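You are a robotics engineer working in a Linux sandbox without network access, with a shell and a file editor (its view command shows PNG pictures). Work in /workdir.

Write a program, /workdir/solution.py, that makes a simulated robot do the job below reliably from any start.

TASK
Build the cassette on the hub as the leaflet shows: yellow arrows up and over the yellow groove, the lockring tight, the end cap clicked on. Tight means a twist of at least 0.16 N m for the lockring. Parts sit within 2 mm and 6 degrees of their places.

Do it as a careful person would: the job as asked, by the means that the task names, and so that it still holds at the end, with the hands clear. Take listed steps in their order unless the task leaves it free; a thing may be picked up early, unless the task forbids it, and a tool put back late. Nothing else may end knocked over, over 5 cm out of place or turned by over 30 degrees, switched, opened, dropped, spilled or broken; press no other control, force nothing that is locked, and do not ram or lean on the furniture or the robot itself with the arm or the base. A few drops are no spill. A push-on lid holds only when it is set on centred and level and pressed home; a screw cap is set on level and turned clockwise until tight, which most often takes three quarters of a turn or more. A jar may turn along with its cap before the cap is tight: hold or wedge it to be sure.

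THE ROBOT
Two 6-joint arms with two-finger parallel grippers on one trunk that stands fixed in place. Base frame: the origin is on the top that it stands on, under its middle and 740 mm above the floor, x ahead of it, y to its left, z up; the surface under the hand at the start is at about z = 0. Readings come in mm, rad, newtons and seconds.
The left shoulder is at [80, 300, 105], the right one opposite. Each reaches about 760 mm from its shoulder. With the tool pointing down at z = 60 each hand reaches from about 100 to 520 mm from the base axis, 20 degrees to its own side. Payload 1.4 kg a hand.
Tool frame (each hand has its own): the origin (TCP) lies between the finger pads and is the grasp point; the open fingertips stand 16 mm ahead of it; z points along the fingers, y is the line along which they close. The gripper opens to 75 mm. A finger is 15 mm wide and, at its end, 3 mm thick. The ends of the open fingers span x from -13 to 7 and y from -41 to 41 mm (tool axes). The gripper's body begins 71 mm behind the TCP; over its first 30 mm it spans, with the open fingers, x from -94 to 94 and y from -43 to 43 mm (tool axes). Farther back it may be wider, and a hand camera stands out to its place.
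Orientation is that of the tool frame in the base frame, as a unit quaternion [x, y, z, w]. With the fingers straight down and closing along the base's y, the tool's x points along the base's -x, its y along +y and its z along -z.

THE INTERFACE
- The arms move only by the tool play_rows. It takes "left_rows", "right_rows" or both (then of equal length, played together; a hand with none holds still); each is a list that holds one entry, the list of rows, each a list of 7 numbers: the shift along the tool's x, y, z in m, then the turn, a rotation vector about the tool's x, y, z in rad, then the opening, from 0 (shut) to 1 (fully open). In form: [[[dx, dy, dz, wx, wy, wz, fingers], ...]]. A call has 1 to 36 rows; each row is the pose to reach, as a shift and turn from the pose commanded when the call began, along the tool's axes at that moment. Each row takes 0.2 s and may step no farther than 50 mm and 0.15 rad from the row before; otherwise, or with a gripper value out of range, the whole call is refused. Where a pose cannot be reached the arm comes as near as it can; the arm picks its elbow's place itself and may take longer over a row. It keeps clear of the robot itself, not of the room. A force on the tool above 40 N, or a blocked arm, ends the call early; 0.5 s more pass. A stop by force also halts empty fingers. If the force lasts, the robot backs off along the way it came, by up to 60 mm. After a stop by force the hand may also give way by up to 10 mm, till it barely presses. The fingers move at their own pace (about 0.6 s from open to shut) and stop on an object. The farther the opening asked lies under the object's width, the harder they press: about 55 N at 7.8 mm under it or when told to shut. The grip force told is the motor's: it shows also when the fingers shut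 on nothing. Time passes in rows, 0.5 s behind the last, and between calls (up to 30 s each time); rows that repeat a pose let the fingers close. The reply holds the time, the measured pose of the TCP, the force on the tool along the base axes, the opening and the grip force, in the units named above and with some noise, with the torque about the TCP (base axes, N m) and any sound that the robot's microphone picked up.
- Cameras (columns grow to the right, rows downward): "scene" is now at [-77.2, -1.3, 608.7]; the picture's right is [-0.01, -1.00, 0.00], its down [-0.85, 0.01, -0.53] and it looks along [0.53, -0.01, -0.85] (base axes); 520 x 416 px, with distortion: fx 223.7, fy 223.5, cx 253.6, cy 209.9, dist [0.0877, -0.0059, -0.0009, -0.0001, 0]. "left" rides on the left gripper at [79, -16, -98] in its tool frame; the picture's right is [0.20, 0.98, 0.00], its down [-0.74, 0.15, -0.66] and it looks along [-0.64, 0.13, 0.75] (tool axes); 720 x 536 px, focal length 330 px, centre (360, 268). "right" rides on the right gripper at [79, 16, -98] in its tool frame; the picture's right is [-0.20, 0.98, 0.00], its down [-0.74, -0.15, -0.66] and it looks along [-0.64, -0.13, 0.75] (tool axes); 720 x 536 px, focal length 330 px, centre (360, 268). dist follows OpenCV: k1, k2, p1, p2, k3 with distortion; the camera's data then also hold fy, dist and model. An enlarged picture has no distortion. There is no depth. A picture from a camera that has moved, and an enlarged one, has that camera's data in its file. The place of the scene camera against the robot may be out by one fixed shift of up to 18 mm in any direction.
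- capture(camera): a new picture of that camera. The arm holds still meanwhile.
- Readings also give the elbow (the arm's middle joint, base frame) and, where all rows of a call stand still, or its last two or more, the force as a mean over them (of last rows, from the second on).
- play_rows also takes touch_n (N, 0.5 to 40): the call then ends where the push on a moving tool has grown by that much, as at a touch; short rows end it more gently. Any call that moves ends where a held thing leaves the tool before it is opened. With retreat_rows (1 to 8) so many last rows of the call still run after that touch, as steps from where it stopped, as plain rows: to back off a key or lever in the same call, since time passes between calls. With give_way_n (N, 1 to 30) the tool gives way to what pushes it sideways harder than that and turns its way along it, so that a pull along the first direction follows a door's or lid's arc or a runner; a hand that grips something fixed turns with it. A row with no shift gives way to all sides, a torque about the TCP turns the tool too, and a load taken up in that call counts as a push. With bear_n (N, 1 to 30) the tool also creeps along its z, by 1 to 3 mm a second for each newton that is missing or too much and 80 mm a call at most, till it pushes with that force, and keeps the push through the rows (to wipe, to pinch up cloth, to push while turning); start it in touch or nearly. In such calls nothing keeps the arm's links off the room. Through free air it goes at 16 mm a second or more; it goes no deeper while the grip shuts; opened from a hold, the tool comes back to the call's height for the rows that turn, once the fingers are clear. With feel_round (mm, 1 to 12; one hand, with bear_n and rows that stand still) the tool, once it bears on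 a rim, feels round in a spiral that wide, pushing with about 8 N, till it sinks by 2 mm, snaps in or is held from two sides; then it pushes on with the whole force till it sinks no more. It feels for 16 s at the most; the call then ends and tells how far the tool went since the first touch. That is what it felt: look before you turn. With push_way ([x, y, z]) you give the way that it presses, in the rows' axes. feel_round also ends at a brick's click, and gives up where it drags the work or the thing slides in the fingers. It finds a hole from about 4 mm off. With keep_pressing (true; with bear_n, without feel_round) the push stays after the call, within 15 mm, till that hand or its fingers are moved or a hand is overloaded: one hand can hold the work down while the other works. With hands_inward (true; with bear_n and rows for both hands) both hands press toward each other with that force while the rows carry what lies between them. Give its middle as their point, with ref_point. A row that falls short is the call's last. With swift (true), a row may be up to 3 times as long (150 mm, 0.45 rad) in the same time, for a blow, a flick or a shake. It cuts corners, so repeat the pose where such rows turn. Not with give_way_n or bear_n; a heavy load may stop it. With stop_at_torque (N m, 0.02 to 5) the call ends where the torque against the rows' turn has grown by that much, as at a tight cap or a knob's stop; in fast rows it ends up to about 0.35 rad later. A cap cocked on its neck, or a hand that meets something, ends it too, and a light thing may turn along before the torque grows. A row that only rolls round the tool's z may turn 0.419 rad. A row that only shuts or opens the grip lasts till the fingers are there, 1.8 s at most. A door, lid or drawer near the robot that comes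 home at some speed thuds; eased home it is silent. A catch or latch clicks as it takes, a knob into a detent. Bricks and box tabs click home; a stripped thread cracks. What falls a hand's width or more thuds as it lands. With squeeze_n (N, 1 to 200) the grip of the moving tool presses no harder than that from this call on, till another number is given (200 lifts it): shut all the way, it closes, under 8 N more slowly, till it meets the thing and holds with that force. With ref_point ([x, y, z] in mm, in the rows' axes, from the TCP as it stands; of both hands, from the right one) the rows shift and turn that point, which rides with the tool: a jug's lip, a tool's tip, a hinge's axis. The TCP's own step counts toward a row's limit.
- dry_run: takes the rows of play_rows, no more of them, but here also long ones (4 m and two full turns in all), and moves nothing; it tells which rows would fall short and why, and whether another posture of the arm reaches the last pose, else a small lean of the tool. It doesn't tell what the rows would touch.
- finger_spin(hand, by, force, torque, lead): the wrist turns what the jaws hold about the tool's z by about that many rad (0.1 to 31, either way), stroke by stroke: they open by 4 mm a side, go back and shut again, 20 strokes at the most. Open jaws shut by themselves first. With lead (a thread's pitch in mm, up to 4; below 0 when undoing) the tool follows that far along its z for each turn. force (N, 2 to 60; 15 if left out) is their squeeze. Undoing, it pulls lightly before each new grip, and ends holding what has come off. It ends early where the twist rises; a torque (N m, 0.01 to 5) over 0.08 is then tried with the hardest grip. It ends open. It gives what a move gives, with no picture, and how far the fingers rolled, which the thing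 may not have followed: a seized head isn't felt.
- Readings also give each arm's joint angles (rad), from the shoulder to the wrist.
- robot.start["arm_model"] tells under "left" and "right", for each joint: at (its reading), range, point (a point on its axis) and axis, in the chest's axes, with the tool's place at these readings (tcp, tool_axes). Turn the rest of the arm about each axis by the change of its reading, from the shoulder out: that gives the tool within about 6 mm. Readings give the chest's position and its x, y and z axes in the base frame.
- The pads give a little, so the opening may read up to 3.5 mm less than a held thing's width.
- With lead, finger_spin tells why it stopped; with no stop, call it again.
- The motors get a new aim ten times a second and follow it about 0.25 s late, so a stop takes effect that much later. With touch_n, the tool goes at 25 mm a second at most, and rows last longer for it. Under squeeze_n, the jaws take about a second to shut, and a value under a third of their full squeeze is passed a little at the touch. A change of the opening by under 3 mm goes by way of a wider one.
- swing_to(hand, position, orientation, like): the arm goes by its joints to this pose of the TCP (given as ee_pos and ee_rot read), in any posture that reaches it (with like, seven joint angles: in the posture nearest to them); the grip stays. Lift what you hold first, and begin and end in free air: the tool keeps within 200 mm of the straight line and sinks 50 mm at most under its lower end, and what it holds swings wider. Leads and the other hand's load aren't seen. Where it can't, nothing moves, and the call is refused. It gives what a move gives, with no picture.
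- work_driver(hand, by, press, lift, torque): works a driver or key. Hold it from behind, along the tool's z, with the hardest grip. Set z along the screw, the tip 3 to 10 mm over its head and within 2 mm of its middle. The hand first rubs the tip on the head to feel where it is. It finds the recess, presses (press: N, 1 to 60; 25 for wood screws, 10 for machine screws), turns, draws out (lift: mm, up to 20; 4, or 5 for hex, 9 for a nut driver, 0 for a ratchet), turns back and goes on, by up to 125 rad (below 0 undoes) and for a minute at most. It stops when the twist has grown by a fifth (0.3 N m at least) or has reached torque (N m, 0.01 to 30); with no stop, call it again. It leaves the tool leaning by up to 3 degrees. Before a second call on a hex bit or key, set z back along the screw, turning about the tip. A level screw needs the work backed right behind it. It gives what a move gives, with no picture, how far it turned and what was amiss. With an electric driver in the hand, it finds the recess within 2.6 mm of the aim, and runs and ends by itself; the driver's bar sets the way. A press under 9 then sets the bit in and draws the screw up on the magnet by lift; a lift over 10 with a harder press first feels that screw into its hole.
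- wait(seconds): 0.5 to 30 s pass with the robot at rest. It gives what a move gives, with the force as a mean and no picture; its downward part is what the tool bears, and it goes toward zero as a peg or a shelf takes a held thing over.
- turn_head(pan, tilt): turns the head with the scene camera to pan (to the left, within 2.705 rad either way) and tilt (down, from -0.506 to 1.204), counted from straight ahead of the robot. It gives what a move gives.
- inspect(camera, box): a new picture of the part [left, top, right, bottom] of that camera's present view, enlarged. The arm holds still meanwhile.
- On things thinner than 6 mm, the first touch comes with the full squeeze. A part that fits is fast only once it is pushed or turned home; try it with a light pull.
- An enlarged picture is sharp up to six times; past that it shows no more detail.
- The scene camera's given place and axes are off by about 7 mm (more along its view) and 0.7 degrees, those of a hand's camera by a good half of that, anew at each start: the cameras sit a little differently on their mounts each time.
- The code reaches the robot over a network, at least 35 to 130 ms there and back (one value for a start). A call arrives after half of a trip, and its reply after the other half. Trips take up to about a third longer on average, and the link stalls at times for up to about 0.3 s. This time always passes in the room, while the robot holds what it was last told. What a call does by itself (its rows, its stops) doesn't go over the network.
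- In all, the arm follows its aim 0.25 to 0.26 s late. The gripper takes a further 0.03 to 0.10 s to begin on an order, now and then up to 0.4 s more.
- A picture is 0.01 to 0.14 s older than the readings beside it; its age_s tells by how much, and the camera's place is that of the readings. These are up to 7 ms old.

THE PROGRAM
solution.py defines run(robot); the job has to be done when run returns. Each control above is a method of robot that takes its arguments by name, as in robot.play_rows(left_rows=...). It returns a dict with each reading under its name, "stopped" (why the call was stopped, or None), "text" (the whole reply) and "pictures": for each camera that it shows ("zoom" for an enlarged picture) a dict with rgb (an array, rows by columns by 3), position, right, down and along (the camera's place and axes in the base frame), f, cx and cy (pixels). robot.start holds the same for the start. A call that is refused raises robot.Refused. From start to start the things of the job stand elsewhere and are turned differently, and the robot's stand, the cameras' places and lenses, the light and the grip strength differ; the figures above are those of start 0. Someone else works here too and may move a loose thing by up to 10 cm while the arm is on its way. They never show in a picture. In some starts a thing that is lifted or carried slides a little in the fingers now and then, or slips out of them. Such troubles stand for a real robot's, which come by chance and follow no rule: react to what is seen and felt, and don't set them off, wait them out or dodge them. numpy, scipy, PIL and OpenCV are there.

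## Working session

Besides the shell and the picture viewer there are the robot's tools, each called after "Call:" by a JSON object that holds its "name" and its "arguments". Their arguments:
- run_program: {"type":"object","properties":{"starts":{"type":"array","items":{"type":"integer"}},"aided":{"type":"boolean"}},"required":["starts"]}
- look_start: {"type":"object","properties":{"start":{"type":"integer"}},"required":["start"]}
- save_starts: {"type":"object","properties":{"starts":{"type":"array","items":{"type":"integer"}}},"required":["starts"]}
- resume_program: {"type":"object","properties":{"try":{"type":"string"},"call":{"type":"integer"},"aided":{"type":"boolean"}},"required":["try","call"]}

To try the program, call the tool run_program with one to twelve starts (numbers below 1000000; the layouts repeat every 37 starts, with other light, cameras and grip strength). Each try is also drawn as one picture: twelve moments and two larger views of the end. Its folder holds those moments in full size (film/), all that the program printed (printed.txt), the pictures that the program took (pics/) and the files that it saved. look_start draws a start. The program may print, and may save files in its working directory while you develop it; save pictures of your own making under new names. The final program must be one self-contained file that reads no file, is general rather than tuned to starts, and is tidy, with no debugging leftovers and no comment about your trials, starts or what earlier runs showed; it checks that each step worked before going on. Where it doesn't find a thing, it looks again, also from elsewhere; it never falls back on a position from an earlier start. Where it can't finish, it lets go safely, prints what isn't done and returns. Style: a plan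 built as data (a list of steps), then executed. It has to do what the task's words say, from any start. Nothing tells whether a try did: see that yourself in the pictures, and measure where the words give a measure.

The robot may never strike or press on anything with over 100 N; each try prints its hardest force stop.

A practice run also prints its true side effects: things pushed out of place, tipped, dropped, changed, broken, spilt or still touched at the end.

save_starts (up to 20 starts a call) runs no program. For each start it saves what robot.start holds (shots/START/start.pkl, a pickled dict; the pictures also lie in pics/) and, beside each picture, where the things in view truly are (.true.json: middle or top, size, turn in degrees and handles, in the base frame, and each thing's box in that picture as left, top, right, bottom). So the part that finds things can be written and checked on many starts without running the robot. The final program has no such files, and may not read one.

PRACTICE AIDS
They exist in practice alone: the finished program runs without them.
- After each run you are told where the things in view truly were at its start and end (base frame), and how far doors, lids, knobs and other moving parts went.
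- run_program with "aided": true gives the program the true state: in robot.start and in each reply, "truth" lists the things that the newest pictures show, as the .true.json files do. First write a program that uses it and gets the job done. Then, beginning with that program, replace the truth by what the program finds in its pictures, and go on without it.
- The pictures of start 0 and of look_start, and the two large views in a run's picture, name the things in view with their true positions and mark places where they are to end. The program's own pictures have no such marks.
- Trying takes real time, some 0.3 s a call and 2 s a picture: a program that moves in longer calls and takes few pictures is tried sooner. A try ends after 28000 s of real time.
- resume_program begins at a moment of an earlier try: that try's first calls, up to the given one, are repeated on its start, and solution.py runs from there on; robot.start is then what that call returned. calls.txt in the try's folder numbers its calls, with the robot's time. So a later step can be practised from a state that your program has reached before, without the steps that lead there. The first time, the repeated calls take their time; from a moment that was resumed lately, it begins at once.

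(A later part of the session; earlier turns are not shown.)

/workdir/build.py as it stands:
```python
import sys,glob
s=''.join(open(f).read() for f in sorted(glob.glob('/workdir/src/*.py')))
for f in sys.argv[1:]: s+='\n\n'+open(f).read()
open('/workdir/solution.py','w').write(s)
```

Call:
{"name": "run_program", "arguments": {"starts": [74,75,76,77,115,79,82,170]}}

```text
start 74: the program ran to its end; ended at 1618 s after 1032 calls; force stops 0; side effects: none; picture: runs/033_start74/film.png
truly, at the start (base frame, mm): twenty-five tooth sprocket middle [387.0, 243.0, 61.0], turned 90.0 degrees; cassette spacer middle [256.0, -210.0, 25.0], turned -90.0 degrees; twenty-three tooth sprocket middle [388.0, 128.0, 57.0], turned 90.0 degrees; cassette spacer middle [256.0, -350.0, 25.0], turned -90.0 degrees; twenty-one tooth sprocket middle [333.0, 128.0, 53.0], turned 90.0 degrees; cassette spacer middle [328.0, -140.0, 25.0], turned -90.0 degrees; nineteen tooth sprocket middle [278.0, 243.0, 49.0], turned 90.0 degrees; cassette spacer middle [328.0, -280.0, 25.0], turned -90.0 degrees; seventeen tooth sprocket middle [333.0, 243.0, 44.0], turned 90.0 degrees; cassette spacer middle [400.0, -140.0, 25.0], turned -90.0 degrees; fifteen tooth sprocket middle [278.0, 128.0, 40.0], turned 90.0 degrees; cassette spacer middle [400.0, -280.0, 25.0], turned -90.0 degrees; fourteen tooth sprocket middle [328.0, -210.0, 25.0], turned -122.0 degrees; cassette spacer middle [400.0, -350.0, 25.0], turned -90.0 degrees; thirteen tooth sprocket middle [256.0, -140.0, 25.0], turned -99.0 degrees; twelve tooth sprocket middle [328.0, -350.0, 26.0], turned -76.0 degrees
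truly, at the end (base frame, mm): twenty-five tooth sprocket middle [348.0, -30.0, 107.0], turned -90.0 degrees; twenty-three tooth sprocket middle [348.0, -30.0, 111.0], turned -91.0 degrees; twenty-one tooth sprocket middle [348.0, -30.0, 115.0], turned -90.0 degrees; nineteen tooth sprocket middle [348.0, -30.0, 119.0], turned -90.0 degrees; seventeen tooth sprocket middle [348.0, -30.0, 123.0], turned -90.0 degrees; fifteen tooth sprocket middle [348.0, -30.0, 127.0], turned -89.0 degrees; fourteen tooth sprocket middle [348.0, -30.0, 130.0], turned -89.0 degrees; cassette spacer middle [348.0, -30.0, 132.0], turned -69.0 degrees; thirteen tooth sprocket middle [348.0, -30.0, 134.0], turned -90.0 degrees; twelve tooth sprocket middle [348.0, -30.0, 137.0], turned -90.0 degrees; eleven tooth sprocket middle [348.0, -30.0, 141.0], turned -90.0 degrees; lockring middle [348.0, -30.0, 145.0], turned -78.0 degrees; axle end cap middle [348.0, -30.0, 153.0], turned 157.0 degrees; hex driver middle [418.0, 397.0, 76.0], turned -90.0 degrees; dust shield middle [276.0, 426.0, 21.0], turned -90.0 degrees; dust shield middle [276.0, 388.0, 21.0], turned -90.0 degrees
92 DROP 25-tooth sprocket [212. -42. 178.] t 159.1
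92 mount the 25-tooth sprocket was dropped thread_on/bring/go/travel/follow
189 DROP 23-tooth sprocket [348.  34. 351.] t 339.7
189 mount the 23-tooth sprocket was dropped thread_on/pick_up/fetch/pass_on/hand_over/go/travel/follow
261 DROP spacer 2 [360. -53. 199.] t 468.3
261 mount the spacer 2 was dropped thread_on/bring/go/travel/follow
269 mount the spacer 2 is out of reach thread_on/pick_up/scoop
283 mount the spacer 2 is not where it was thread_on/pick_up/scoop/take/grasp
301 mount the spacer 2 is not where it was thread_on/pick_up/scoop/take/grasp
311 mount the spacer 2 is not where it was thread_on/pick_up/fetch/take/grasp/spot
710 DROP 11-tooth sprocket [ 305. -242.  106.] t 1118.9
710 mount the 11-tooth sprocket was dropped thread_on/bring/go/travel/follow
781 DROP lockring [ 515. -344.   52.] t 1236.9
781 screw_on the lockring was dropped thread_on/bring/go/travel/follow
997 DROP end cap [242.  -0.  89.] t 1563.1
997 click_on the end cap was dropped thread_on/bring/go/travel/follow
real 3442 clock 1617.6

start 75: the program ran to its end; ended at 2450 s after 1373 calls; force stops 0; side effects: none; picture: runs/033_start75/film.png
truly, at the start (base frame, mm): twenty-five tooth sprocket middle [387.0, 243.0, 61.0], turned 90.0 degrees; cassette spacer middle [256.0, -210.0, 25.0], turned -90.0 degrees; twenty-three tooth sprocket middle [388.0, 128.0, 57.0], turned 90.0 degrees; cassette spacer middle [256.0, -350.0, 25.0], turned -90.0 degrees; twenty-one tooth sprocket middle [333.0, 128.0, 53.0], turned 90.0 degrees; cassette spacer middle [328.0, -140.0, 25.0], turned -90.0 degrees; nineteen tooth sprocket middle [278.0, 243.0, 49.0], turned 90.0 degrees; cassette spacer middle [328.0, -280.0, 25.0], turned -90.0 degrees; seventeen tooth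 sprocket middle [333.0, 243.0, 44.0], turned 90.0 degrees; cassette spacer middle [400.0, -140.0, 25.0], turned -90.0 degrees; fifteen tooth sprocket middle [278.0, 128.0, 40.0], turned 90.0 degrees; cassette spacer middle [400.0, -280.0, 25.0], turned -90.0 degrees; fourteen tooth sprocket middle [328.0, -210.0, 25.0], turned -122.0 degrees; cassette spacer middle [400.0, -350.0, 25.0], turned -90.0 degrees; thirteen tooth sprocket middle [256.0, -140.0, 25.0], turned -99.0 degrees; twelve tooth sprocket middle [328.0, -350.0, 26.0], turned -76.0 degrees
truly, at the end (base frame, mm): twenty-five tooth sprocket middle [443.0, -33.0, 1.0], turned -47.0 degrees; twenty-three tooth sprocket middle [348.0, -30.0, 107.0], turned -90.0 degrees; twenty-one tooth sprocket middle [348.0, -30.0, 111.0], turned -90.0 degrees; cassette spacer middle [174.0, -61.0, 1.0], turned 142.0 degrees; nineteen tooth sprocket middle [348.0, -30.0, 115.0], turned -90.0 degrees; seventeen tooth sprocket middle [348.0, -30.0, 119.0], turned -90.0 degrees; fifteen tooth sprocket middle [348.0, -30.0, 123.0], turned -90.0 degrees; fourteen tooth sprocket middle [348.0, -30.0, 126.0], turned -90.0 degrees; thirteen tooth sprocket middle [348.0, -30.0, 130.0], turned -90.0 degrees; twelve tooth sprocket middle [348.0, -30.0, 133.0], turned -90.0 degrees; eleven tooth sprocket middle [352.0, -33.0, 142.0], turned -93.0 degrees; lockring middle [460.0, -318.0, 14.0], turned 88.0 degrees; axle end cap middle [269.0, -422.0, 8.0], turned 157.0 degrees; dust shield middle [276.0, 388.0, 21.0], turned -90.0 degrees; dust shield middle [276.0, 426.0, 21.0], turned -90.0 degrees; dust shield middle [276.0, 464.0, 21.0], turned -90.0 degrees
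ount list index out of range thread_on/thread/deep_enough/finger_floor
  File "solution.py", line 2039, in deep_enough
    return max(part.shape.engaged, self.stack_top() + 0.7, self.finger_floor(arm, part) + 0.8)
                                                           ~~~~~~~~~~~~~~~~~^^^^^^^^^^^
  File "solution.py", line 2033, in finger_floor
    return self.stack_top() - SPACER * (not self.stack()[-1].shape.teeth) - tips[:, 2].min()
                                            ~~~~~~~~~~~~^^^^
IndexError: list index out of range

544 mount list index out of range thread_on/thread/deep_enough/finger_floor
  File "solution.py", line 2039, in deep_enough
    return max(part.shape.engaged, self.stack_top() + 0.7, self.finger_floor(arm, part) + 0.8)
                                                           ~~~~~~~~~~~~~~~~~^^^^^^^^^^^
  File "solution.py", line 2033, in finger_floor
    return self.stack_top() - SPACER * (not self.stack()[-1].shape.teeth) - tips[:, 2].min()
                                            ~~~~~~~~~~~~^^^^
IndexError: list index out of range

613 mount list index out of range thread_on/thread/deep_enough/finger_floor
  File "solution.py", line 2039, in deep_enough
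    return max(part.shape.engaged, self.stack_top() + 0.7, self.finger_floor(arm, part) + 0.8)
                                                           ~~~~~~~~~~~~~~~~~^^^^^^^^^^^
  File "solution.py", line 2033, in finger_floor
    return self.stack_top() - SPACER * (not self.stack()[-1].shape.teeth) - tips[:, 2].min()
                                            ~~~~~~~~~~~~^^^^
IndexError: list index out of range

GAVE UP ('mount', 's1')
884 DROP 15-tooth sprocket [375. -55. 246.] t 1425.5
884 mount the 15-tooth sprocket was dropped thread_on/bring/go/travel/follow
1029 DROP spacer 7 [ 433. -244.  106.] t 1636.7
1029 mount the spacer 7 was dropped thread_on/bring/go/travel/follow
1147 DROP 11-tooth sprocket [358. -29. 207.] t 1792.1
1147 mount the 11-tooth sprocket was dropped thread_on/bring/go/travel/follow
1178 mount the 11-tooth sprocket is not to be found lies_on_hub/find
1211 mount the 11-tooth sprocket is not to be found lies_on_hub/find
1258 mount the 11-tooth sprocket is not to be found lies_on_hub/find
1288 mount the 11-tooth sprocket is not to be found lies_on_hub/find
1328 mount the 11-tooth sprocket is not to be found lies_on_hub/find
1373 mount the 11-tooth sprocket is not to be found lies_on_hub/find
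GAVE UP ('mount', '11')
real 4496 clock 2450.1

start 76: the program ran to its end; ended at 4847 s after 3129 calls; force stops 0; side effects: none; picture: runs/033_start76/film.png
truly, at the start (base frame, mm): twenty-five tooth sprocket middle [387.0, 243.0, 61.0], turned 90.0 degrees; cassette spacer middle [256.0, -210.0, 25.0], turned -90.0 degrees; twenty-three tooth sprocket middle [388.0, 128.0, 57.0], turned 90.0 degrees; cassette spacer middle [256.0, -350.0, 25.0], turned -90.0 degrees; twenty-one tooth sprocket middle [333.0, 128.0, 53.0], turned 90.0 degrees; cassette spacer middle [328.0, -140.0, 25.0], turned -90.0 degrees; nineteen tooth sprocket middle [278.0, 243.0, 49.0], turned 90.0 degrees; cassette spacer middle [328.0, -280.0, 25.0], turned -90.0 degrees; seventeen tooth sprocket middle [333.0, 243.0, 44.0], turned 90.0 degrees; cassette spacer middle [400.0, -140.0, 25.0], turned -90.0 degrees; fifteen tooth sprocket middle [278.0, 128.0, 40.0], turned 90.0 degrees; cassette spacer middle [400.0, -280.0, 25.0], turned -90.0 degrees; fourteen tooth sprocket middle [328.0, -210.0, 25.0], turned -122.0 degrees; cassette spacer middle [400.0, -350.0, 25.0], turned -90.0 degrees; thirteen tooth sprocket middle [256.0, -140.0, 25.0], turned -99.0 degrees; twelve tooth sprocket middle [328.0, -350.0, 26.0], turned -76.0 degrees
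truly, at the end (base frame, mm): twenty-five tooth sprocket middle [348.0, -30.0, 107.0], turned -90.0 degrees; twenty-three tooth sprocket middle [348.0, -30.0, 111.0], turned -90.0 degrees; cassette spacer middle [348.0, -30.0, 127.0], turned 128.0 degrees; twenty-one tooth sprocket middle [348.0, -30.0, 115.0], turned -90.0 degrees; nineteen tooth sprocket middle [348.0, -30.0, 119.0], turned -90.0 degrees; seventeen tooth sprocket middle [348.0, -30.0, 123.0], turned -90.0 degrees; fifteen tooth sprocket middle [199.0, 20.0, 1.0], turned -30.0 degrees; fourteen tooth sprocket middle [348.0, -30.0, 129.0], turned -90.0 degrees; cassette spacer middle [348.0, -30.0, 131.0], turned -65.0 degrees; thirteen tooth sprocket middle [348.0, -30.0, 133.0], turned -90.0 degrees; twelve tooth sprocket middle [348.0, -30.0, 136.0], turned -90.0 degrees; eleven tooth sprocket middle [348.0, -30.0, 140.0], turned -90.0 degrees; lockring middle [348.0, -30.0, 145.0], turned -73.0 degrees; axle end cap middle [348.0, -30.0, 153.0], turned -4.0 degrees; hex driver middle [418.0, 397.0, 76.0], turned -90.0 degrees; dust shield middle [276.0, 426.0, 21.0], turned -90.0 degrees
he hub thread_on/thread )
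765  ( the 15-tooth sprocket does not go on the hub thread_on/thread )
841 mount the 15-tooth sprocket does not go on the hub thread_on/thread
955  ( the 15-tooth sprocket does not go on the hub thread_on/thread )
1036  ( the 15-tooth sprocket does not go on the hub thread_on/thread )
1118 mount the 15-tooth sprocket does not go on the hub thread_on/thread
1145 mount the 15-tooth sprocket has slipped out of the fingers thread_on/pick_up/scoop/read_in_hand/go/travel/follow/follow/play/play
1253  ( the 15-tooth sprocket does not go on the hub thread_on/thread )
1326  ( the 15-tooth sprocket does not go on the hub thread_on/thread )
1411 mount the 15-tooth sprocket does not go on the hub thread_on/thread
1508  ( the 15-tooth sprocket does not go on the hub thread_on/thread )
1616 mount the 15-tooth sprocket does not go on the hub thread_on/thread
GAVE UP ('mount', '15')
1692  ( the spacer 6 does not go on the hub thread_on/thread )
1752  ( the spacer 6 does not go on the hub thread_on/thread )
1845 mount the spacer 6 does not go on the hub thread_on/thread
1965  ( the spacer 6 does not go on the hub thread_on/thread )
2036  ( the spacer 6 does not go on the hub thread_on/thread )
2055  ( something is in the way of the right hand pass_on/hand_over/grasp/mind_lag )
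2152 mount the spacer 6 does not go on the hub thread_on/thread
2332 mount the 13-tooth sprocket is not where it was thread_on/pick_up/fetch/take/grasp/spot
2442 DROP 11-tooth sprocket [ 337. -127.  167.] t 3756.5
2442 mount the 11-tooth sprocket was dropped thread_on/bring/go/travel/follow
2549  ( the 11-tooth sprocket does not go on the hub thread_on/thread )
2615  ( the 11-tooth sprocket does not go on the hub thread_on/thread )
2719 mount the 11-tooth sprocket does not go on the hub thread_on/thread
2813 screw_on the lockring is not where it was thread_on/pick_up/fetch/take/grasp/spot
2840 DROP lockring [242. -40. 356.] t 4333.8
2840 screw_on the lockring was dropped thread_on/bring/go/travel/follow
3037 click_on the end cap is not where it was thread_on/pick_up/fetch/take/grasp/spot
3057 DROP end cap [335. -26. 195.] t 4696.4
3057 click_on the end cap was dropped thread_on/bring/go/travel/follow
3069 click_on the end cap cannot be stood up where it lay thread_on/pick_up/stand_up
3072 click_on the end cap cannot be stood up where it lay thread_on/pick_up/stand_up
3093 click_on the end cap cannot be stood up where it lay thread_on/pick_up/stand_up
real 13099 clock 4846.8

start 77: the program ran to its end; ended at 2089 s after 1216 calls; force stops 0; side effects: none; picture: runs/033_start77/film.png
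truly, at the start (base frame, mm): twenty-five tooth sprocket middle [387.0, 243.0, 61.0], turned 90.0 degrees; cassette spacer middle [256.0, -210.0, 25.0], turned -90.0 degrees; twenty-three tooth sprocket middle [388.0, 128.0, 57.0], turned 90.0 degrees; cassette spacer middle [256.0, -350.0, 25.0], turned -90.0 degrees; twenty-one tooth sprocket middle [333.0, 128.0, 53.0], turned 90.0 degrees; cassette spacer middle [328.0, -140.0, 25.0], turned -90.0 degrees; nineteen tooth sprocket middle [278.0, 243.0, 49.0], turned 90.0 degrees; cassette spacer middle [328.0, -280.0, 25.0], turned -90.0 degrees; seventeen tooth sprocket middle [333.0, 243.0, 44.0], turned 90.0 degrees; cassette spacer middle [400.0, -140.0, 25.0], turned -90.0 degrees; fifteen tooth sprocket middle [278.0, 128.0, 40.0], turned 90.0 degrees; cassette spacer middle [400.0, -280.0, 25.0], turned -90.0 degrees; fourteen tooth sprocket middle [328.0, -210.0, 25.0], turned -122.0 degrees; cassette spacer middle [400.0, -350.0, 25.0], turned -90.0 degrees; thirteen tooth sprocket middle [256.0, -140.0, 25.0], turned -99.0 degrees; twelve tooth sprocket middle [328.0, -350.0, 26.0], turned -76.0 degrees
truly, at the end (base frame, mm): twenty-five tooth sprocket middle [348.0, -30.0, 107.0], turned -90.0 degrees; twenty-three tooth sprocket middle [348.0, -30.0, 111.0], turned -90.0 degrees; twenty-one tooth sprocket middle [348.0, -30.0, 115.0], turned -90.0 degrees; nineteen tooth sprocket middle [348.0, -30.0, 119.0], turned -90.0 degrees; seventeen tooth sprocket middle [348.0, -30.0, 123.0], turned -90.0 degrees; fifteen tooth sprocket middle [348.0, -30.0, 127.0], turned -89.0 degrees; fourteen tooth sprocket middle [348.0, -30.0, 130.0], turned -90.0 degrees; thirteen tooth sprocket middle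 [348.0, -30.0, 134.0], turned -90.0 degrees; twelve tooth sprocket middle [348.0, -30.0, 137.0], turned -90.0 degrees; eleven tooth sprocket middle [348.0, -30.0, 141.0], turned -90.0 degrees; lockring middle [348.0, -30.0, 145.0], turned -56.0 degrees; axle end cap middle [458.0, 379.0, 9.0], turned 108.0 degrees; hex driver middle [418.0, 397.0, 76.0], turned -90.0 degrees; dust shield middle [276.0, 426.0, 21.0], turned -90.0 degrees; dust shield middle [276.0, 464.0, 21.0], turned -90.0 degrees; dust shield middle [276.0, 388.0, 21.0], turned -90.0 degrees
110 DROP 25-tooth sprocket [429. 104. 276.] t 164.1
110 mount the 25-tooth sprocket was dropped thread_on/bring/go/travel/follow
366 DROP spacer 4 [ 369. -143.  155.] t 614.2
366 mount the spacer 4 was dropped thread_on/bring/go/travel/follow
509 DROP 15-tooth sprocket [319.  84. 129.] t 852.3
509 mount the 15-tooth sprocket was dropped thread_on/bring/go/travel/follow
610 DROP 14-tooth sprocket [ 374. -142.  155.] t 1010.8
610 mount the 14-tooth sprocket was dropped thread_on/bring/go/travel/follow
801 DROP lockring [212. -30.  91.] t 1269.8
801 screw_on the lockring was dropped thread_on/bring/go/travel/follow
993 DROP end cap [379. -75. 213.] t 1576.1
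993 click_on the end cap was dropped thread_on/bring/go/travel/follow
1027 click_on the end cap is not to be found lies_on_hub/find
1068 click_on the end cap is not to be found lies_on_hub/find
1100 click_on the end cap is not to be found lies_on_hub/find
1134 click_on the end cap is not to be found lies_on_hub/find
1171 click_on the end cap is not to be found lies_on_hub/find
1214 click_on the end cap is not to be found lies_on_hub/find
GAVE UP ('click_on', 'end cap')
real 4125 clock 2089.0

start 115: the program ran to its end; ended at 2352 s after 1317 calls; force stops 0; side effects: cs cap on the floor; picture: runs/033_start115/film.png
truly, at the start (base frame, mm): twenty-five tooth sprocket middle [387.0, -57.0, 61.0], turned 90.0 degrees; cassette spacer middle [256.0, -510.0, 25.0], turned -90.0 degrees; twenty-three tooth sprocket middle [388.0, -172.0, 57.0], turned 90.0 degrees; cassette spacer middle [256.0, -650.0, 25.0], turned -90.0 degrees; twenty-one tooth sprocket middle [333.0, -172.0, 53.0], turned 90.0 degrees; cassette spacer middle [328.0, -440.0, 25.0], turned -90.0 degrees; nineteen tooth sprocket middle [278.0, -57.0, 49.0], turned 90.0 degrees; cassette spacer middle [328.0, -580.0, 25.0], turned -90.0 degrees; seventeen tooth sprocket middle [333.0, -57.0, 44.0], turned 90.0 degrees; cassette spacer middle [400.0, -440.0, 25.0], turned -90.0 degrees; fifteen tooth sprocket middle [278.0, -172.0, 40.0], turned 90.0 degrees; cassette spacer middle [400.0, -580.0, 25.0], turned -90.0 degrees; fourteen tooth sprocket middle [328.0, -510.0, 25.0], turned -122.0 degrees; cassette spacer middle [400.0, -650.0, 25.0], turned -90.0 degrees; thirteen tooth sprocket middle [256.0, -440.0, 25.0], turned -99.0 degrees; twelve tooth sprocket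 middle [328.0, -650.0, 26.0], turned -76.0 degrees
truly, at the end (base frame, mm): twenty-five tooth sprocket middle [348.0, -330.0, 107.0], turned -90.0 degrees; twenty-three tooth sprocket middle [348.0, -330.0, 111.0], turned -90.0 degrees; twenty-one tooth sprocket middle [348.0, -330.0, 115.0], turned -90.0 degrees; nineteen tooth sprocket middle [348.0, -330.0, 119.0], turned -90.0 degrees; seventeen tooth sprocket middle [348.0, -330.0, 123.0], turned -90.0 degrees; fifteen tooth sprocket middle [348.0, -330.0, 127.0], turned -89.0 degrees; fourteen tooth sprocket middle [348.0, -330.0, 130.0], turned -90.0 degrees; thirteen tooth sprocket middle [348.0, -330.0, 134.0], turned -90.0 degrees; twelve tooth sprocket middle [348.0, -330.0, 137.0], turned -90.0 degrees; eleven tooth sprocket middle [348.0, -330.0, 141.0], turned -90.0 degrees; lockring middle [506.0, -392.0, 17.0], turned -48.0 degrees; outer cage plate middle [301.0, 513.0, 27.0], turned -90.0 degrees; inner cage plate middle [393.0, 515.0, 22.0], turned -90.0 degrees; dust shield middle [276.0, 202.0, 21.0], turned -90.0 degrees; pulley bush middle [310.0, 185.0, 23.0], turned -90.0 degrees; dust shield middle [276.0, 164.0, 21.0], turned -90.0 degrees
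ing [ 416. -333.  380.] t 1483.6
953 screw_on the lockring was dropped thread_on/bring/go/travel/follow
990 screw_on the lockring is not to be found lies_on_hub/find
996 screw_on the lockring is not where it was thread_on/pick_up/fetch/take/grasp/spot
1037 screw_on the lockring is not to be found lies_on_hub/find
1070 screw_on the lockring is not to be found lies_on_hub/find
1101 screw_on attempt to get argmax of an empty sequence lies_on_hub/find/overviews
  File "solution.py", line 2346, in find
    for picture in self.overviews(part) if part.lost else ():
                   ^^^^^^^^^^^^^^^^^^^^^^^^^^^^^^^^^^^^^^^^^
  File "solution.py", line 2320, in overviews
    point = unseen[(np.exp(-0.5 * (distances(unseen, unseen) / 60) ** 2) @ wanted).argmax()]
                   ~~~~~~~~~~~~~~~~~~~~~~~~~~~~~~~~~~~~~~~~~~~~~~~~~~~~~~~~~~~~~~~~~~~~~~^^
ValueError: attempt to get argmax of an empty sequence

1136 screw_on the lockring is not to be found lies_on_hub/find
GAVE UP ('screw_on', 'lockring')
1150 DROP end cap [ 347. -310.  173.] t 1988.0
1150 click_on the end cap was dropped thread_on/bring/go/travel/follow
1179 click_on the end cap is not to be found lies_on_hub/find
1203 click_on attempt to get argmax of an empty sequence lies_on_hub/find/overviews
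  File "solution.py", line 2346, in find
    for picture in self.overviews(part) if part.lost else ():
                   ^^^^^^^^^^^^^^^^^^^^^^^^^^^^^^^^^^^^^^^^^
  File "solution.py", line 2320, in overviews
    point = unseen[(np.exp(-0.5 * (distances(unseen, unseen) / 60) ** 2) @ wanted).argmax()]
                   ~~~~~~~~~~~~~~~~~~~~~~~~~~~~~~~~~~~~~~~~~~~~~~~~~~~~~~~~~~~~~~~~~~~~~~^^
ValueError: attempt to get argmax of an empty sequence

1229 click_on the end cap is not to be found lies_on_hub/find
1255 click_on the end cap is not to be found lies_on_hub/find
1283 click_on attempt to get argmax of an empty sequence lies_on_hub/find/overviews
  File "solution.py", line 2346, in find
    for picture in self.overviews(part) if part.lost else ():
                   ^^^^^^^^^^^^^^^^^^^^^^^^^^^^^^^^^^^^^^^^^
  File "solution.py", line 2320, in overviews
    point = unseen[(np.exp(-0.5 * (distances(unseen, unseen) / 60) ** 2) @ wanted).argmax()]
                   ~~~~~~~~~~~~~~~~~~~~~~~~~~~~~~~~~~~~~~~~~~~~~~~~~~~~~~~~~~~~~~~~~~~~~~^^
ValueError: attempt to get argmax of an empty sequence

1315 click_on the end cap is not to be found lies_on_hub/find
GAVE UP ('click_on', 'end cap')
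real 4811 clock 2352.3

start 79: the program ran to its end; ended at 5710 s after 3595 calls; force stops 0; side effects: none; picture: runs/033_start79/film.png
truly, at the start (base frame, mm): twenty-five tooth sprocket middle [387.0, 243.0, 61.0], turned 90.0 degrees; cassette spacer middle [256.0, -210.0, 25.0], turned -90.0 degrees; twenty-three tooth sprocket middle [388.0, 128.0, 57.0], turned 90.0 degrees; cassette spacer middle [256.0, -350.0, 25.0], turned -90.0 degrees; twenty-one tooth sprocket middle [333.0, 128.0, 53.0], turned 90.0 degrees; cassette spacer middle [328.0, -140.0, 25.0], turned -90.0 degrees; nineteen tooth sprocket middle [278.0, 243.0, 49.0], turned 90.0 degrees; cassette spacer middle [328.0, -280.0, 25.0], turned -90.0 degrees; seventeen tooth sprocket middle [333.0, 243.0, 44.0], turned 90.0 degrees; cassette spacer middle [400.0, -140.0, 25.0], turned -90.0 degrees; fifteen tooth sprocket middle [278.0, 128.0, 40.0], turned 90.0 degrees; cassette spacer middle [400.0, -280.0, 25.0], turned -90.0 degrees; fourteen tooth sprocket middle [328.0, -210.0, 25.0], turned -122.0 degrees; cassette spacer middle [400.0, -350.0, 25.0], turned -90.0 degrees; thirteen tooth sprocket middle [256.0, -140.0, 25.0], turned -99.0 degrees; twelve tooth sprocket middle [328.0, -350.0, 26.0], turned -76.0 degrees
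truly, at the end (base frame, mm): twenty-five tooth sprocket middle [348.0, -30.0, 107.0], turned -90.0 degrees; twenty-three tooth sprocket middle [348.0, -30.0, 111.0], turned -90.0 degrees; twenty-one tooth sprocket middle [348.0, -30.0, 115.0], turned -90.0 degrees; nineteen tooth sprocket middle [348.0, -30.0, 119.0], turned -90.0 degrees; seventeen tooth sprocket middle [348.0, -30.0, 123.0], turned -90.0 degrees; fifteen tooth sprocket middle [147.0, -175.0, 1.0], turned -91.0 degrees; fourteen tooth sprocket middle [348.0, -30.0, 129.0], turned -90.0 degrees; cassette spacer middle [348.0, -30.0, 131.0], turned -60.0 degrees; thirteen tooth sprocket middle [348.0, -30.0, 133.0], turned -90.0 degrees; twelve tooth sprocket middle [348.0, -30.0, 136.0], turned -90.0 degrees; eleven tooth sprocket middle [348.0, -30.0, 140.0], turned -90.0 degrees; lockring middle [348.0, -30.0, 145.0], turned -134.0 degrees; axle end cap middle [348.0, -30.0, 153.0], turned -76.0 degrees; hex driver middle [418.0, 397.0, 76.0], turned -90.0 degrees; dust shield middle [276.0, 426.0, 21.0], turned -90.0 degrees; dust shield middle [276.0, 388.0, 21.0], turned -90.0 degrees
e 15-tooth sprocket does not go on the hub thread_on/thread )
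1150 mount the 15-tooth sprocket does not go on the hub thread_on/thread
1253  ( the 15-tooth sprocket does not go on the hub thread_on/thread )
1319  ( the 15-tooth sprocket does not go on the hub thread_on/thread )
1400 mount the 15-tooth sprocket does not go on the hub thread_on/thread
1423 mount the 15-tooth sprocket has slipped out of the fingers thread_on/pick_up/scoop/take/glide/play/play
1461  ( the 15-tooth sprocket is not where it was thread_on/bring/watch/watch )
1467  ( the 15-tooth sprocket is not where it was thread_on/bring/watch/watch )
1470  ( the 15-tooth sprocket is not where it was pass_on/hand_over/spot )
1473  ( the 15-tooth sprocket is not where it was pass_on/hand_over/spot )
1479  ( the 15-tooth sprocket is not where it was pass_on/hand_over/approach/spot )
1479 mount the 15-tooth sprocket cannot be brought into a good grip thread_on/pass_on
1594  ( the 15-tooth sprocket does not go on the hub thread_on/thread )
1663  ( the 15-tooth sprocket does not go on the hub thread_on/thread )
1748 mount the 15-tooth sprocket does not go on the hub thread_on/thread
1846  ( the 15-tooth sprocket does not go on the hub thread_on/thread )
1918  ( the 15-tooth sprocket does not go on the hub thread_on/thread )
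1993 mount the 15-tooth sprocket does not go on the hub thread_on/thread
GAVE UP ('mount', '15')
2074  ( the spacer 6 does not go on the hub thread_on/thread )
2133  ( the spacer 6 does not go on the hub thread_on/thread )
2228 mount the spacer 6 does not go on the hub thread_on/thread
2340  ( the spacer 6 does not go on the hub thread_on/thread )
2399  ( the spacer 6 does not go on the hub thread_on/thread )
2504 mount the spacer 6 does not go on the hub thread_on/thread
2618  ( the spacer 6 does not go on the hub thread_on/thread )
2677  ( the spacer 6 does not go on the hub thread_on/thread )
2767 mount the spacer 6 does not go on the hub thread_on/thread
2874  ( the spacer 6 does not go on the hub thread_on/thread )
2940  ( the spacer 6 does not go on the hub thread_on/thread )
3024 DROP 14-tooth sprocket [ 349. -185.   84.] t 4839.6
3024 mount the 14-tooth sprocket was dropped thread_on/bring/go/travel/follow
3282 DROP lockring [305.  -2. 226.] t 5211.9
3282 screw_on the lockring was dropped thread_on/bring/go/travel/follow
3553 DROP end cap [ 329. -403.  278.] t 5632.7
3553 click_on the end cap was dropped thread_on/bring/post_watch/go/travel/follow
real 13669 clock 5709.4

start 82: the program ran to its end; ended at 1820 s after 1135 calls; force stops 0; side effects: none; picture: runs/033_start82/film.png
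truly, at the start (base frame, mm): twenty-five tooth sprocket middle [387.0, -7.0, 61.0], turned 90.0 degrees; cassette spacer middle [256.0, -460.0, 25.0], turned -90.0 degrees; twenty-three tooth sprocket middle [388.0, -122.0, 57.0], turned 90.0 degrees; cassette spacer middle [256.0, -600.0, 25.0], turned -90.0 degrees; twenty-one tooth sprocket middle [333.0, -122.0, 53.0], turned 90.0 degrees; cassette spacer middle [328.0, -390.0, 25.0], turned -90.0 degrees; nineteen tooth sprocket middle [278.0, -7.0, 49.0], turned 90.0 degrees; cassette spacer middle [328.0, -530.0, 25.0], turned -90.0 degrees; seventeen tooth sprocket middle [333.0, -7.0, 44.0], turned 90.0 degrees; cassette spacer middle [400.0, -390.0, 25.0], turned -90.0 degrees; fifteen tooth sprocket middle [278.0, -122.0, 40.0], turned 90.0 degrees; cassette spacer middle [400.0, -530.0, 25.0], turned -90.0 degrees; fourteen tooth sprocket middle [328.0, -460.0, 25.0], turned -122.0 degrees; cassette spacer middle [400.0, -600.0, 25.0], turned -90.0 degrees; thirteen tooth sprocket middle [256.0, -390.0, 25.0], turned -99.0 degrees; twelve tooth sprocket middle [328.0, -600.0, 26.0], turned -76.0 degrees
truly, at the end (base frame, mm): twenty-five tooth sprocket middle [348.0, -280.0, 107.0], turned -90.0 degrees; twenty-three tooth sprocket middle [348.0, -280.0, 111.0], turned -90.0 degrees; twenty-one tooth sprocket middle [348.0, -280.0, 115.0], turned -90.0 degrees; nineteen tooth sprocket middle [348.0, -280.0, 119.0], turned -90.0 degrees; seventeen tooth sprocket middle [348.0, -280.0, 123.0], turned -90.0 degrees; fifteen tooth sprocket middle [348.0, -280.0, 127.0], turned -90.0 degrees; fourteen tooth sprocket middle [348.0, -280.0, 130.0], turned -90.0 degrees; thirteen tooth sprocket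 middle [348.0, -280.0, 134.0], turned -90.0 degrees; twelve tooth sprocket middle [348.0, -280.0, 137.0], turned -90.0 degrees; eleven tooth sprocket middle [348.0, -280.0, 141.0], turned -90.0 degrees; lockring middle [348.0, -280.0, 145.0], turned -143.0 degrees; axle end cap middle [348.0, -280.0, 153.0], turned -163.0 degrees; dust shield middle [276.0, 252.0, 21.0], turned -90.0 degrees; pulley bush middle [310.0, 235.0, 23.0], turned -90.0 degrees; dust shield middle [276.0, 214.0, 21.0], turned -90.0 degrees; inner cage plate middle [393.0, 565.0, 22.0], turned -90.0 degrees
214 DROP 23-tooth sprocket [403. -81. 259.] t 348.1
214 mount the 23-tooth sprocket was dropped thread_on/pick_up/fetch/pass_on/hand_over/go/travel/follow
376 DROP 19-tooth sprocket [404. -10. 285.] t 619.5
376 mount the 19-tooth sprocket was dropped thread_on/pick_up/fetch/pass_on/hand_over/go/travel/follow
447 DROP spacer 4 [ 346. -500.   78.] t 736.5
447 mount the spacer 4 was dropped thread_on/bring/go/travel/follow
633 DROP 14-tooth sprocket [ 377. -348.  262.] t 1018.8
633 mount the 14-tooth sprocket was dropped thread_on/bring/go/travel/follow
870 DROP lockring [ 387. -485.  191.] t 1366.1
870 screw_on the lockring was dropped thread_on/bring/go/travel/follow
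898 screw_on something is in the way of the right hand thread_on/pick_up/fetch/take/grasp/mind_lag
1086 DROP end cap [ 280. -192.  205.] t 1722.3
1086 click_on the end cap was dropped thread_on/bring/go/travel/follow
real 3854 clock 1820.0

start 170: the program ran to its end; ended at 1858 s after 1195 calls; force stops 0; side effects: none; picture: runs/033_start170/film.png
truly, at the start (base frame, mm): twenty-five tooth sprocket middle [287.0, -107.0, 61.0], turned 90.0 degrees; cassette spacer middle [156.0, -560.0, 25.0], turned -90.0 degrees; twenty-three tooth sprocket middle [288.0, -222.0, 57.0], turned 90.0 degrees; cassette spacer middle [156.0, -700.0, 25.0], turned -90.0 degrees; twenty-one tooth sprocket middle [233.0, -222.0, 53.0], turned 90.0 degrees; cassette spacer middle [228.0, -490.0, 25.0], turned -90.0 degrees; nineteen tooth sprocket middle [178.0, -107.0, 49.0], turned 90.0 degrees; cassette spacer middle [228.0, -630.0, 25.0], turned -90.0 degrees; seventeen tooth sprocket middle [233.0, -107.0, 44.0], turned 90.0 degrees; fifteen tooth sprocket middle [178.0, -222.0, 40.0], turned 90.0 degrees; cassette spacer middle [300.0, -630.0, 25.0], turned -90.0 degrees; fourteen tooth sprocket middle [228.0, -560.0, 25.0], turned -122.0 degrees; cassette spacer middle [300.0, -700.0, 25.0], turned -90.0 degrees; thirteen tooth sprocket middle [156.0, -490.0, 25.0], turned -99.0 degrees; twelve tooth sprocket middle [228.0, -700.0, 26.0], turned -76.0 degrees; eleven tooth sprocket middle [156.0, -630.0, 26.0], turned -53.0 degrees
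truly, at the end (base frame, mm): twenty-five tooth sprocket middle [248.0, -380.0, 107.0], turned -90.0 degrees; twenty-three tooth sprocket middle [248.0, -380.0, 111.0], turned -90.0 degrees; twenty-one tooth sprocket middle [248.0, -380.0, 112.0], turned -90.0 degrees; nineteen tooth sprocket middle [248.0, -380.0, 116.0], turned -90.0 degrees; seventeen tooth sprocket middle [248.0, -380.0, 120.0], turned -90.0 degrees; cassette spacer middle [625.0, -931.0, 1.0], turned -106.0 degrees; fifteen tooth sprocket middle [248.0, -380.0, 124.0], turned -90.0 degrees; fourteen tooth sprocket middle [248.0, -380.0, 128.0], turned -90.0 degrees; cassette spacer middle [248.0, -380.0, 130.0], turned -111.0 degrees; thirteen tooth sprocket middle [248.0, -380.0, 132.0], turned -90.0 degrees; twelve tooth sprocket middle [248.0, -380.0, 135.0], turned -90.0 degrees; eleven tooth sprocket middle [248.0, -380.0, 139.0], turned -89.0 degrees; lockring middle [248.0, -380.0, 145.0], turned 93.0 degrees; axle end cap middle [248.0, -380.0, 153.0], turned -102.0 degrees; inner cage plate middle [293.0, 465.0, 22.0], turned -90.0 degrees; leaflet middle [510.0, -345.0, 133.0], turned -91.0 degrees
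247 DROP spacer 2 [ 280. -442.  493.] t 416.4
247 mount the spacer 2 was dropped thread_on/bring/go/travel/follow
254 mount the spacer 2 is out of reach thread_on/pick_up/scoop
257 mount the spacer 2 is out of reach thread_on/pick_up/scoop
260 mount the spacer 2 is out of reach thread_on/pick_up/scoop
264 mount the spacer 2 is out of reach thread_on/pick_up/scoop
278 mount the spacer 2 is out of reach thread_on/pick_up/scoop
282 mount the spacer 2 is out of reach thread_on/pick_up/scoop
GAVE UP ('mount', 's2')
442 DROP 17-tooth sprocket [315. -62. 122.] t 730.3
442 mount the 17-tooth sprocket was dropped thread_on/pick_up/fetch/pass_on/hand_over/go/travel/follow
560 DROP 15-tooth sprocket [ 211. -198.   77.] t 910.7
560 mount the 15-tooth sprocket was dropped thread_on/pick_up/fetch/pass_on/hand_over/go/travel/follow
752 DROP 12-tooth sprocket [ 294. -460.  162.] t 1184.0
752 mount the 12-tooth sprocket was dropped thread_on/bring/go/travel/follow
889 DROP lockring [ 309. -400.  252.] t 1385.6
889 screw_on the lockring was dropped thread_on/bring/post_watch/go/travel/follow
1152 DROP end cap [ 401. -229.   81.] t 1794.7
1152 click_on the end cap was dropped thread_on/bring/post_watch/go/travel/follow
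real 3755 clock 1858.3
```

```bash
cd /workdir && python build.py; for s in 76 79; do d=runs/033_start$s; echo == $s; grep -n "DROP\|===== mount" $d/dev.txt | cut -c1-90 | head -16 | tail -10; n=$(grep "===== mount 15" $d/dev.txt | cut -d' ' -f1); awk -v n=$n '$1>=n-30 && $1<=n+120' $d/dev.txt | grep "WATCH\|IDENT\|>> [^wi]\|<<\|DROP" | cut -c1-175 | head -42; done
```

```text
== 76
447:273 ===== mount s3 t 468.4
485:300 ===== mount 19 t 520.8
521:326 ===== mount s4 t 562.6
562:356 ===== mount 17 t 601.9
598:382 ===== mount s5 t 643.4
618:397 DROP spacer 5 [340.46 -37.13 200.43]
1044:570 ===== mount 15 t 1106.3
1065:586 DROP 15-tooth sprocket [340.73 -38.41 223.14]
2493:1624 ===== mount s6 t 2620.7
3305:2259 ===== mount 14 t 3500.0
544 >> examine spacer 5  t 1027.2
547 IDENT spacer 5 seed [150.86  27.76   8.24] lost
548 IDENT spacer 5 seed [151.47  28.8   12.83] lost
548 >> examine spacer 5  t 1034.2
552 IDENT spacer 5 seed [323.03 -27.89  10.16] lost
561 >> lies_on_hub spacer 5 t 1086.7
561 >> find spacer 5 t 1086.7
561 >> examine spacer 5  t 1086.7
564 IDENT spacer 5 seed [ 307.38 -285.63    6.81] (array([ 307.87, -286.65,    6.91]), array([-0.02, -0.02,  1.  ]), 'yaw', -7, 'unread', False)
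564 << lies_on_hub False
564 >> scoop spacer 5 t 1095.1
564 >> lies_on_hub spacer 5 t 1095.1
564 >> find spacer 5 t 1095.1
564 >> examine spacer 5  t 1095.1
567 IDENT spacer 5 seed [ 307.87 -286.65    6.91] (array([ 311.2 , -283.5 ,    8.68]), array([-0.01,  0.02,  1.  ]), 'yaw', 6, 'unread', False)
567 << lies_on_hub False
567 >> scoop spacer 5 t 1100.9
567 >> lies_on_hub spacer 5 t 1100.9
567 >> find spacer 5 t 1100.9
567 >> examine spacer 5  t 1100.9
570 IDENT spacer 5 seed [ 311.2  -283.5     8.68] (array([ 310.44, -288.45,    9.47]), array([0.01, 0.01, 1.  ]), 'yaw', 6, 'unread', False)
570 << lies_on_hub False
570 >> scoop spacer 5 t 1106.3
570 >> lies_on_hub 15-tooth sprocket t 1106.3
570 << lies_on_hub False
570 >> take left 15-tooth sprocket  t 1106.3
581 >> bring left 15-tooth sprocket t 1124.0
586 DROP 15-tooth sprocket [340.73 -38.41 223.14]
586 >> lies_on_hub 15-tooth sprocket t 1139.0
586 >> find 15-tooth sprocket t 1139.0
586 >> examine 15-tooth sprocket  t 1139.0
589 >> read_arrow  15-tooth sprocket t 1141.1
589 << read_arrow False
589 IDENT 15-tooth sprocket seed [ 287.55 -117.32    6.95] (array([ 287.85, -115.02,   17.82]), array([-0.23,  0.3 ,  0.93]), 'yaw', 3, 'unread', True)
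589 << lies_on_hub False
589 >> scoop 15-tooth sprocket t 1141.1
589 >> take left 15-tooth sprocket  t 1141.1
602 >> read_in_hand left 15-tooth sprocket t 1164.0
603 >> lies_on_hub 15-tooth sprocket t 1167.2
603 >> find 15-tooth sprocket t 1167.2
603 >> examine 15-tooth sprocket  t 1167.2
606 >> read_arrow  15-tooth sprocket t 1171.3
== 79
645:380 ===== mount s3 t 662.2
678:402 ===== mount 19 t 695.2
714:429 ===== mount s4 t 746.3
753:457 ===== mount 17 t 784.5
775:473 DROP 17-tooth sprocket [429.71  76.43 169.4 ]
902:546 ===== mount s5 t 938.7
923:563 DROP spacer 5 [351.25 -24.16 187.44]
1212:673 ===== mount 15 t 1239.5
3022:2004 ===== mount s6 t 3307.6
4316:3008 ===== mount 14 t 4813.6
644 >> examine spacer 5  t 1158.6
647 IDENT spacer 5 seed [514.08 -87.77   9.75] lost
647 >> examine spacer 5  t 1165.8
650 IDENT spacer 5 seed [412.73 -91.77  -2.96] lost
673 >> lies_on_hub 15-tooth sprocket t 1239.5
673 << lies_on_hub False
673 >> take left 15-tooth sprocket  t 1239.5
686 >> bring left 15-tooth sprocket t 1262.9
692 WATCH 15-tooth sprocket [-0.13  1.12 29.56 -0.45  0.19 -0.36] -> [-0.72  1.65 29.66 -0.35  0.04 -0.65] dG [-0.91  0.48 -0.01  0.1  -0.18 -0.28]
692 >> thread left 15-tooth sprocket t 1275.8
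695 WATCH 15-tooth sprocket [-0.37  0.32  5.93  0.48  0.    0.14] -> [0.14 0.51 7.16 0.52 0.04 0.06] dG [ 0.09 -0.01  0.05 -0.14 -0.05 -0.03]
697 WATCH 15-tooth sprocket [ 0.63  1.13  2.36  1.3   0.52 -0.16] -> [ 0.1   0.57  3.87  1.51  1.07 -0.  ] dG [-0.18 -0.09  0.25 -0.06  0.47  0.02]
699 WATCH 15-tooth sprocket [-0.11 -0.94  2.91  1.45  1.02  0.17] -> [ 0.3  -0.43  3.21  1.43  1.25  0.12] dG [ 0.29  0.37  0.13 -0.04  0.22 -0.03]
703 WATCH 15-tooth sprocket [-0.22 -1.19  6.51 -0.16  0.07  0.24] -> [ 0.93  0.17  5.76 -0.52 -0.61 -0.01] dG [ 0.15  0.04 -0.07 -0.07 -0.65  0.07]
705 WATCH 15-tooth sprocket [ 1.52  2.97  3.08  1.33  0.26 -0.31] -> [ 0.69  2.05  4.58  1.61  1.03 -0.18] dG [-0.21 -0.15  0.21  0.    0.68 -0.09]
707 WATCH 15-tooth sprocket [-1.81 -0.24  3.22  1.43  0.99  0.11] -> [-1.07  0.32  3.29  1.53  1.12 -0.01] dG [ 0.55  0.29 -0.    0.09  0.13 -0.06]
711 WATCH 15-tooth sprocket [ 0.34 -0.24  7.07  0.07 -0.07 -0.21] -> [ 0.18 -0.28  6.23 -0.27 -0.91 -0.2 ] dG [-0.38 -0.3  -0.06 -0.08 -0.8   0.09]
713 WATCH 15-tooth sprocket [-0.03  1.25  1.78  1.05  0.32  0.75] -> [-0.73  0.83  3.78  1.49  0.93  0.93] dG [-0.22 -0.07  0.23  0.07  0.5   0.05]
715 WATCH 15-tooth sprocket [-0.71  0.82  3.42  1.66  1.08  1.33] -> [-0.8   0.69  3.76  1.83  1.    1.39] dG [-0.05 -0.07  0.14  0.13 -0.1   0.05]
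719 WATCH 15-tooth sprocket [-0.42 -0.48  9.58  0.84  0.04 -0.03] -> [ 1.27  0.56  8.41  0.5  -0.32 -0.25] dG [ 0.14 -0.17 -0.63 -0.13 -0.36  0.12]
722 WATCH 15-tooth sprocket [ 0.5   0.8   5.24  0.09 -0.16 -0.04] -> [ 0.55  1.44  5.78  0.1  -0.2  -0.16] dG [-0.09  0.19  0.11 -0.08 -0.07 -0.03]
725 WATCH 15-tooth sprocket [ 0.87  0.36  4.99  0.28 -0.05 -0.2 ] -> [-0.25 -0.23  5.16  0.24 -0.1  -0.07] dG [-0.76 -0.12  0.06 -0.05 -0.05  0.01]
727 WATCH 15-tooth sprocket [-0.79  0.3   2.4   0.87  0.55 -0.79] -> [-0.09  0.33  3.62  1.27  0.94 -0.81] dG [ 0.44 -0.13  0.3   0.19  0.32  0.02]
729 WATCH 15-tooth sprocket [-0.22  0.55  3.02  1.49  1.03 -0.92] -> [-0.31  0.6   3.61  1.7   1.35 -0.92] dG [-0.08  0.03  0.27  0.15  0.3  -0.01]
733 WATCH 15-tooth sprocket [-0.42 -0.1   5.92 -0.3   0.25  0.35] -> [-0.99 -0.29  3.47 -1.2  -0.31  0.24] dG [-0.35 -0.26 -0.38 -0.38 -0.45 -0.04]
735 WATCH 15-tooth sprocket [ 0.16  0.19  1.04  0.57 -0.14  1.99] -> [0.13 0.03 3.3  1.13 0.48 2.03] dG [ 0.06 -0.14  0.45  0.16  0.51 -0.01]
737 WATCH 15-tooth sprocket [0.82 0.71 3.4  1.47 0.36 2.04] -> [0.66 0.25 3.76 1.46 0.79 2.14] dG [-0.09 -0.31  0.23 -0.03  0.42  0.06]
741 WATCH 15-tooth sprocket [ 0.29 -0.04  6.88 -0.1   0.03  0.1 ] -> [ 1.16  0.87  4.23 -0.88 -0.74 -0.1 ] dG [ 0.35  0.52 -0.86 -0.42 -0.66 -0.04]
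744 WATCH 15-tooth sprocket [-0.1   0.75  5.36  0.1   0.09 -0.41] -> [ 0.51  1.29  6.03  0.65  0.28 -0.56] dG [ 0.26  0.04  0.12  0.41  0.15 -0.04]
746 WATCH 15-tooth sprocket [-0.73 -0.07  1.76  1.1   0.45 -1.78] -> [-0.03  0.93  3.58  1.34  0.58 -1.91] dG [ 0.29  0.16  0.35 -0.07  0.02  0.04]
748 WATCH 15-tooth sprocket [ 1.04  1.38  2.5   1.21  0.46 -2.13] -> [-0.33  0.3   3.36  1.35  0.65 -1.83] dG [-1.14 -0.81  0.67  0.09  0.17  0.23]
751 >> bring left 15-tooth sprocket t 1366.2
757 WATCH 15-tooth sprocket [-0.65 -0.65 23.41 -0.92 -0.21  0.19] -> [ 1.05  0.74 22.15 -0.92 -0.74 -0.2 ] dG [ 1.06  1.17 -1.46  0.04 -0.59 -0.36]
758 >> read_arrow  15-tooth sprocket t 1370.8
758 << read_arrow False
758 >> thread left 15-tooth sprocket t 1370.8
762 WATCH 15-tooth sprocket [-1.   -1.01  5.01 -0.17 -0.07  0.24] -> [-0.54 -0.18  5.15 -0.16 -0.05  0.07] dG [ 0.04  0.01  0.01 -0.01  0.01  0.01]
764 WATCH 15-tooth sprocket [ 1.02  1.7   1.59  1.47  0.51 -0.34] -> [-0.34  0.56  2.92  1.82  1.13 -0.16] dG [-0.42 -0.13  0.18  0.09  0.54 -0.1 ]
766 WATCH 15-tooth sprocket [-1.26  0.15  1.81  1.52  0.97 -0.09] -> [-0.34  0.44  2.29  1.57  1.23 -0.18] dG [ 0.75  0.06  0.27 -0.    0.24 -0.04]
770 WATCH 15-tooth sprocket [-0.15 -0.29  5.43  0.05  0.21  0.02] -> [-0.47 -0.02  3.44 -0.73 -0.74 -0.06] dG [-0.16  0.12  0.   -0.43 -0.81  0.  ]
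772 WATCH 15-tooth sprocket [-0.28  0.08  1.23  0.75 -0.08 -0.1 ] -> [-0.28  0.32  2.49  1.44  0.56 -0.05] dG [0.01 0.02 0.18 0.44 0.57 0.06]
774 WATCH 15-tooth sprocket [0.41 1.16 1.94 1.55 0.56 0.29] -> [-0.07  0.2   2.43  1.81  0.84  0.3 ] dG [-0.25 -0.53  0.29  0.22  0.26 -0.1 ]
```

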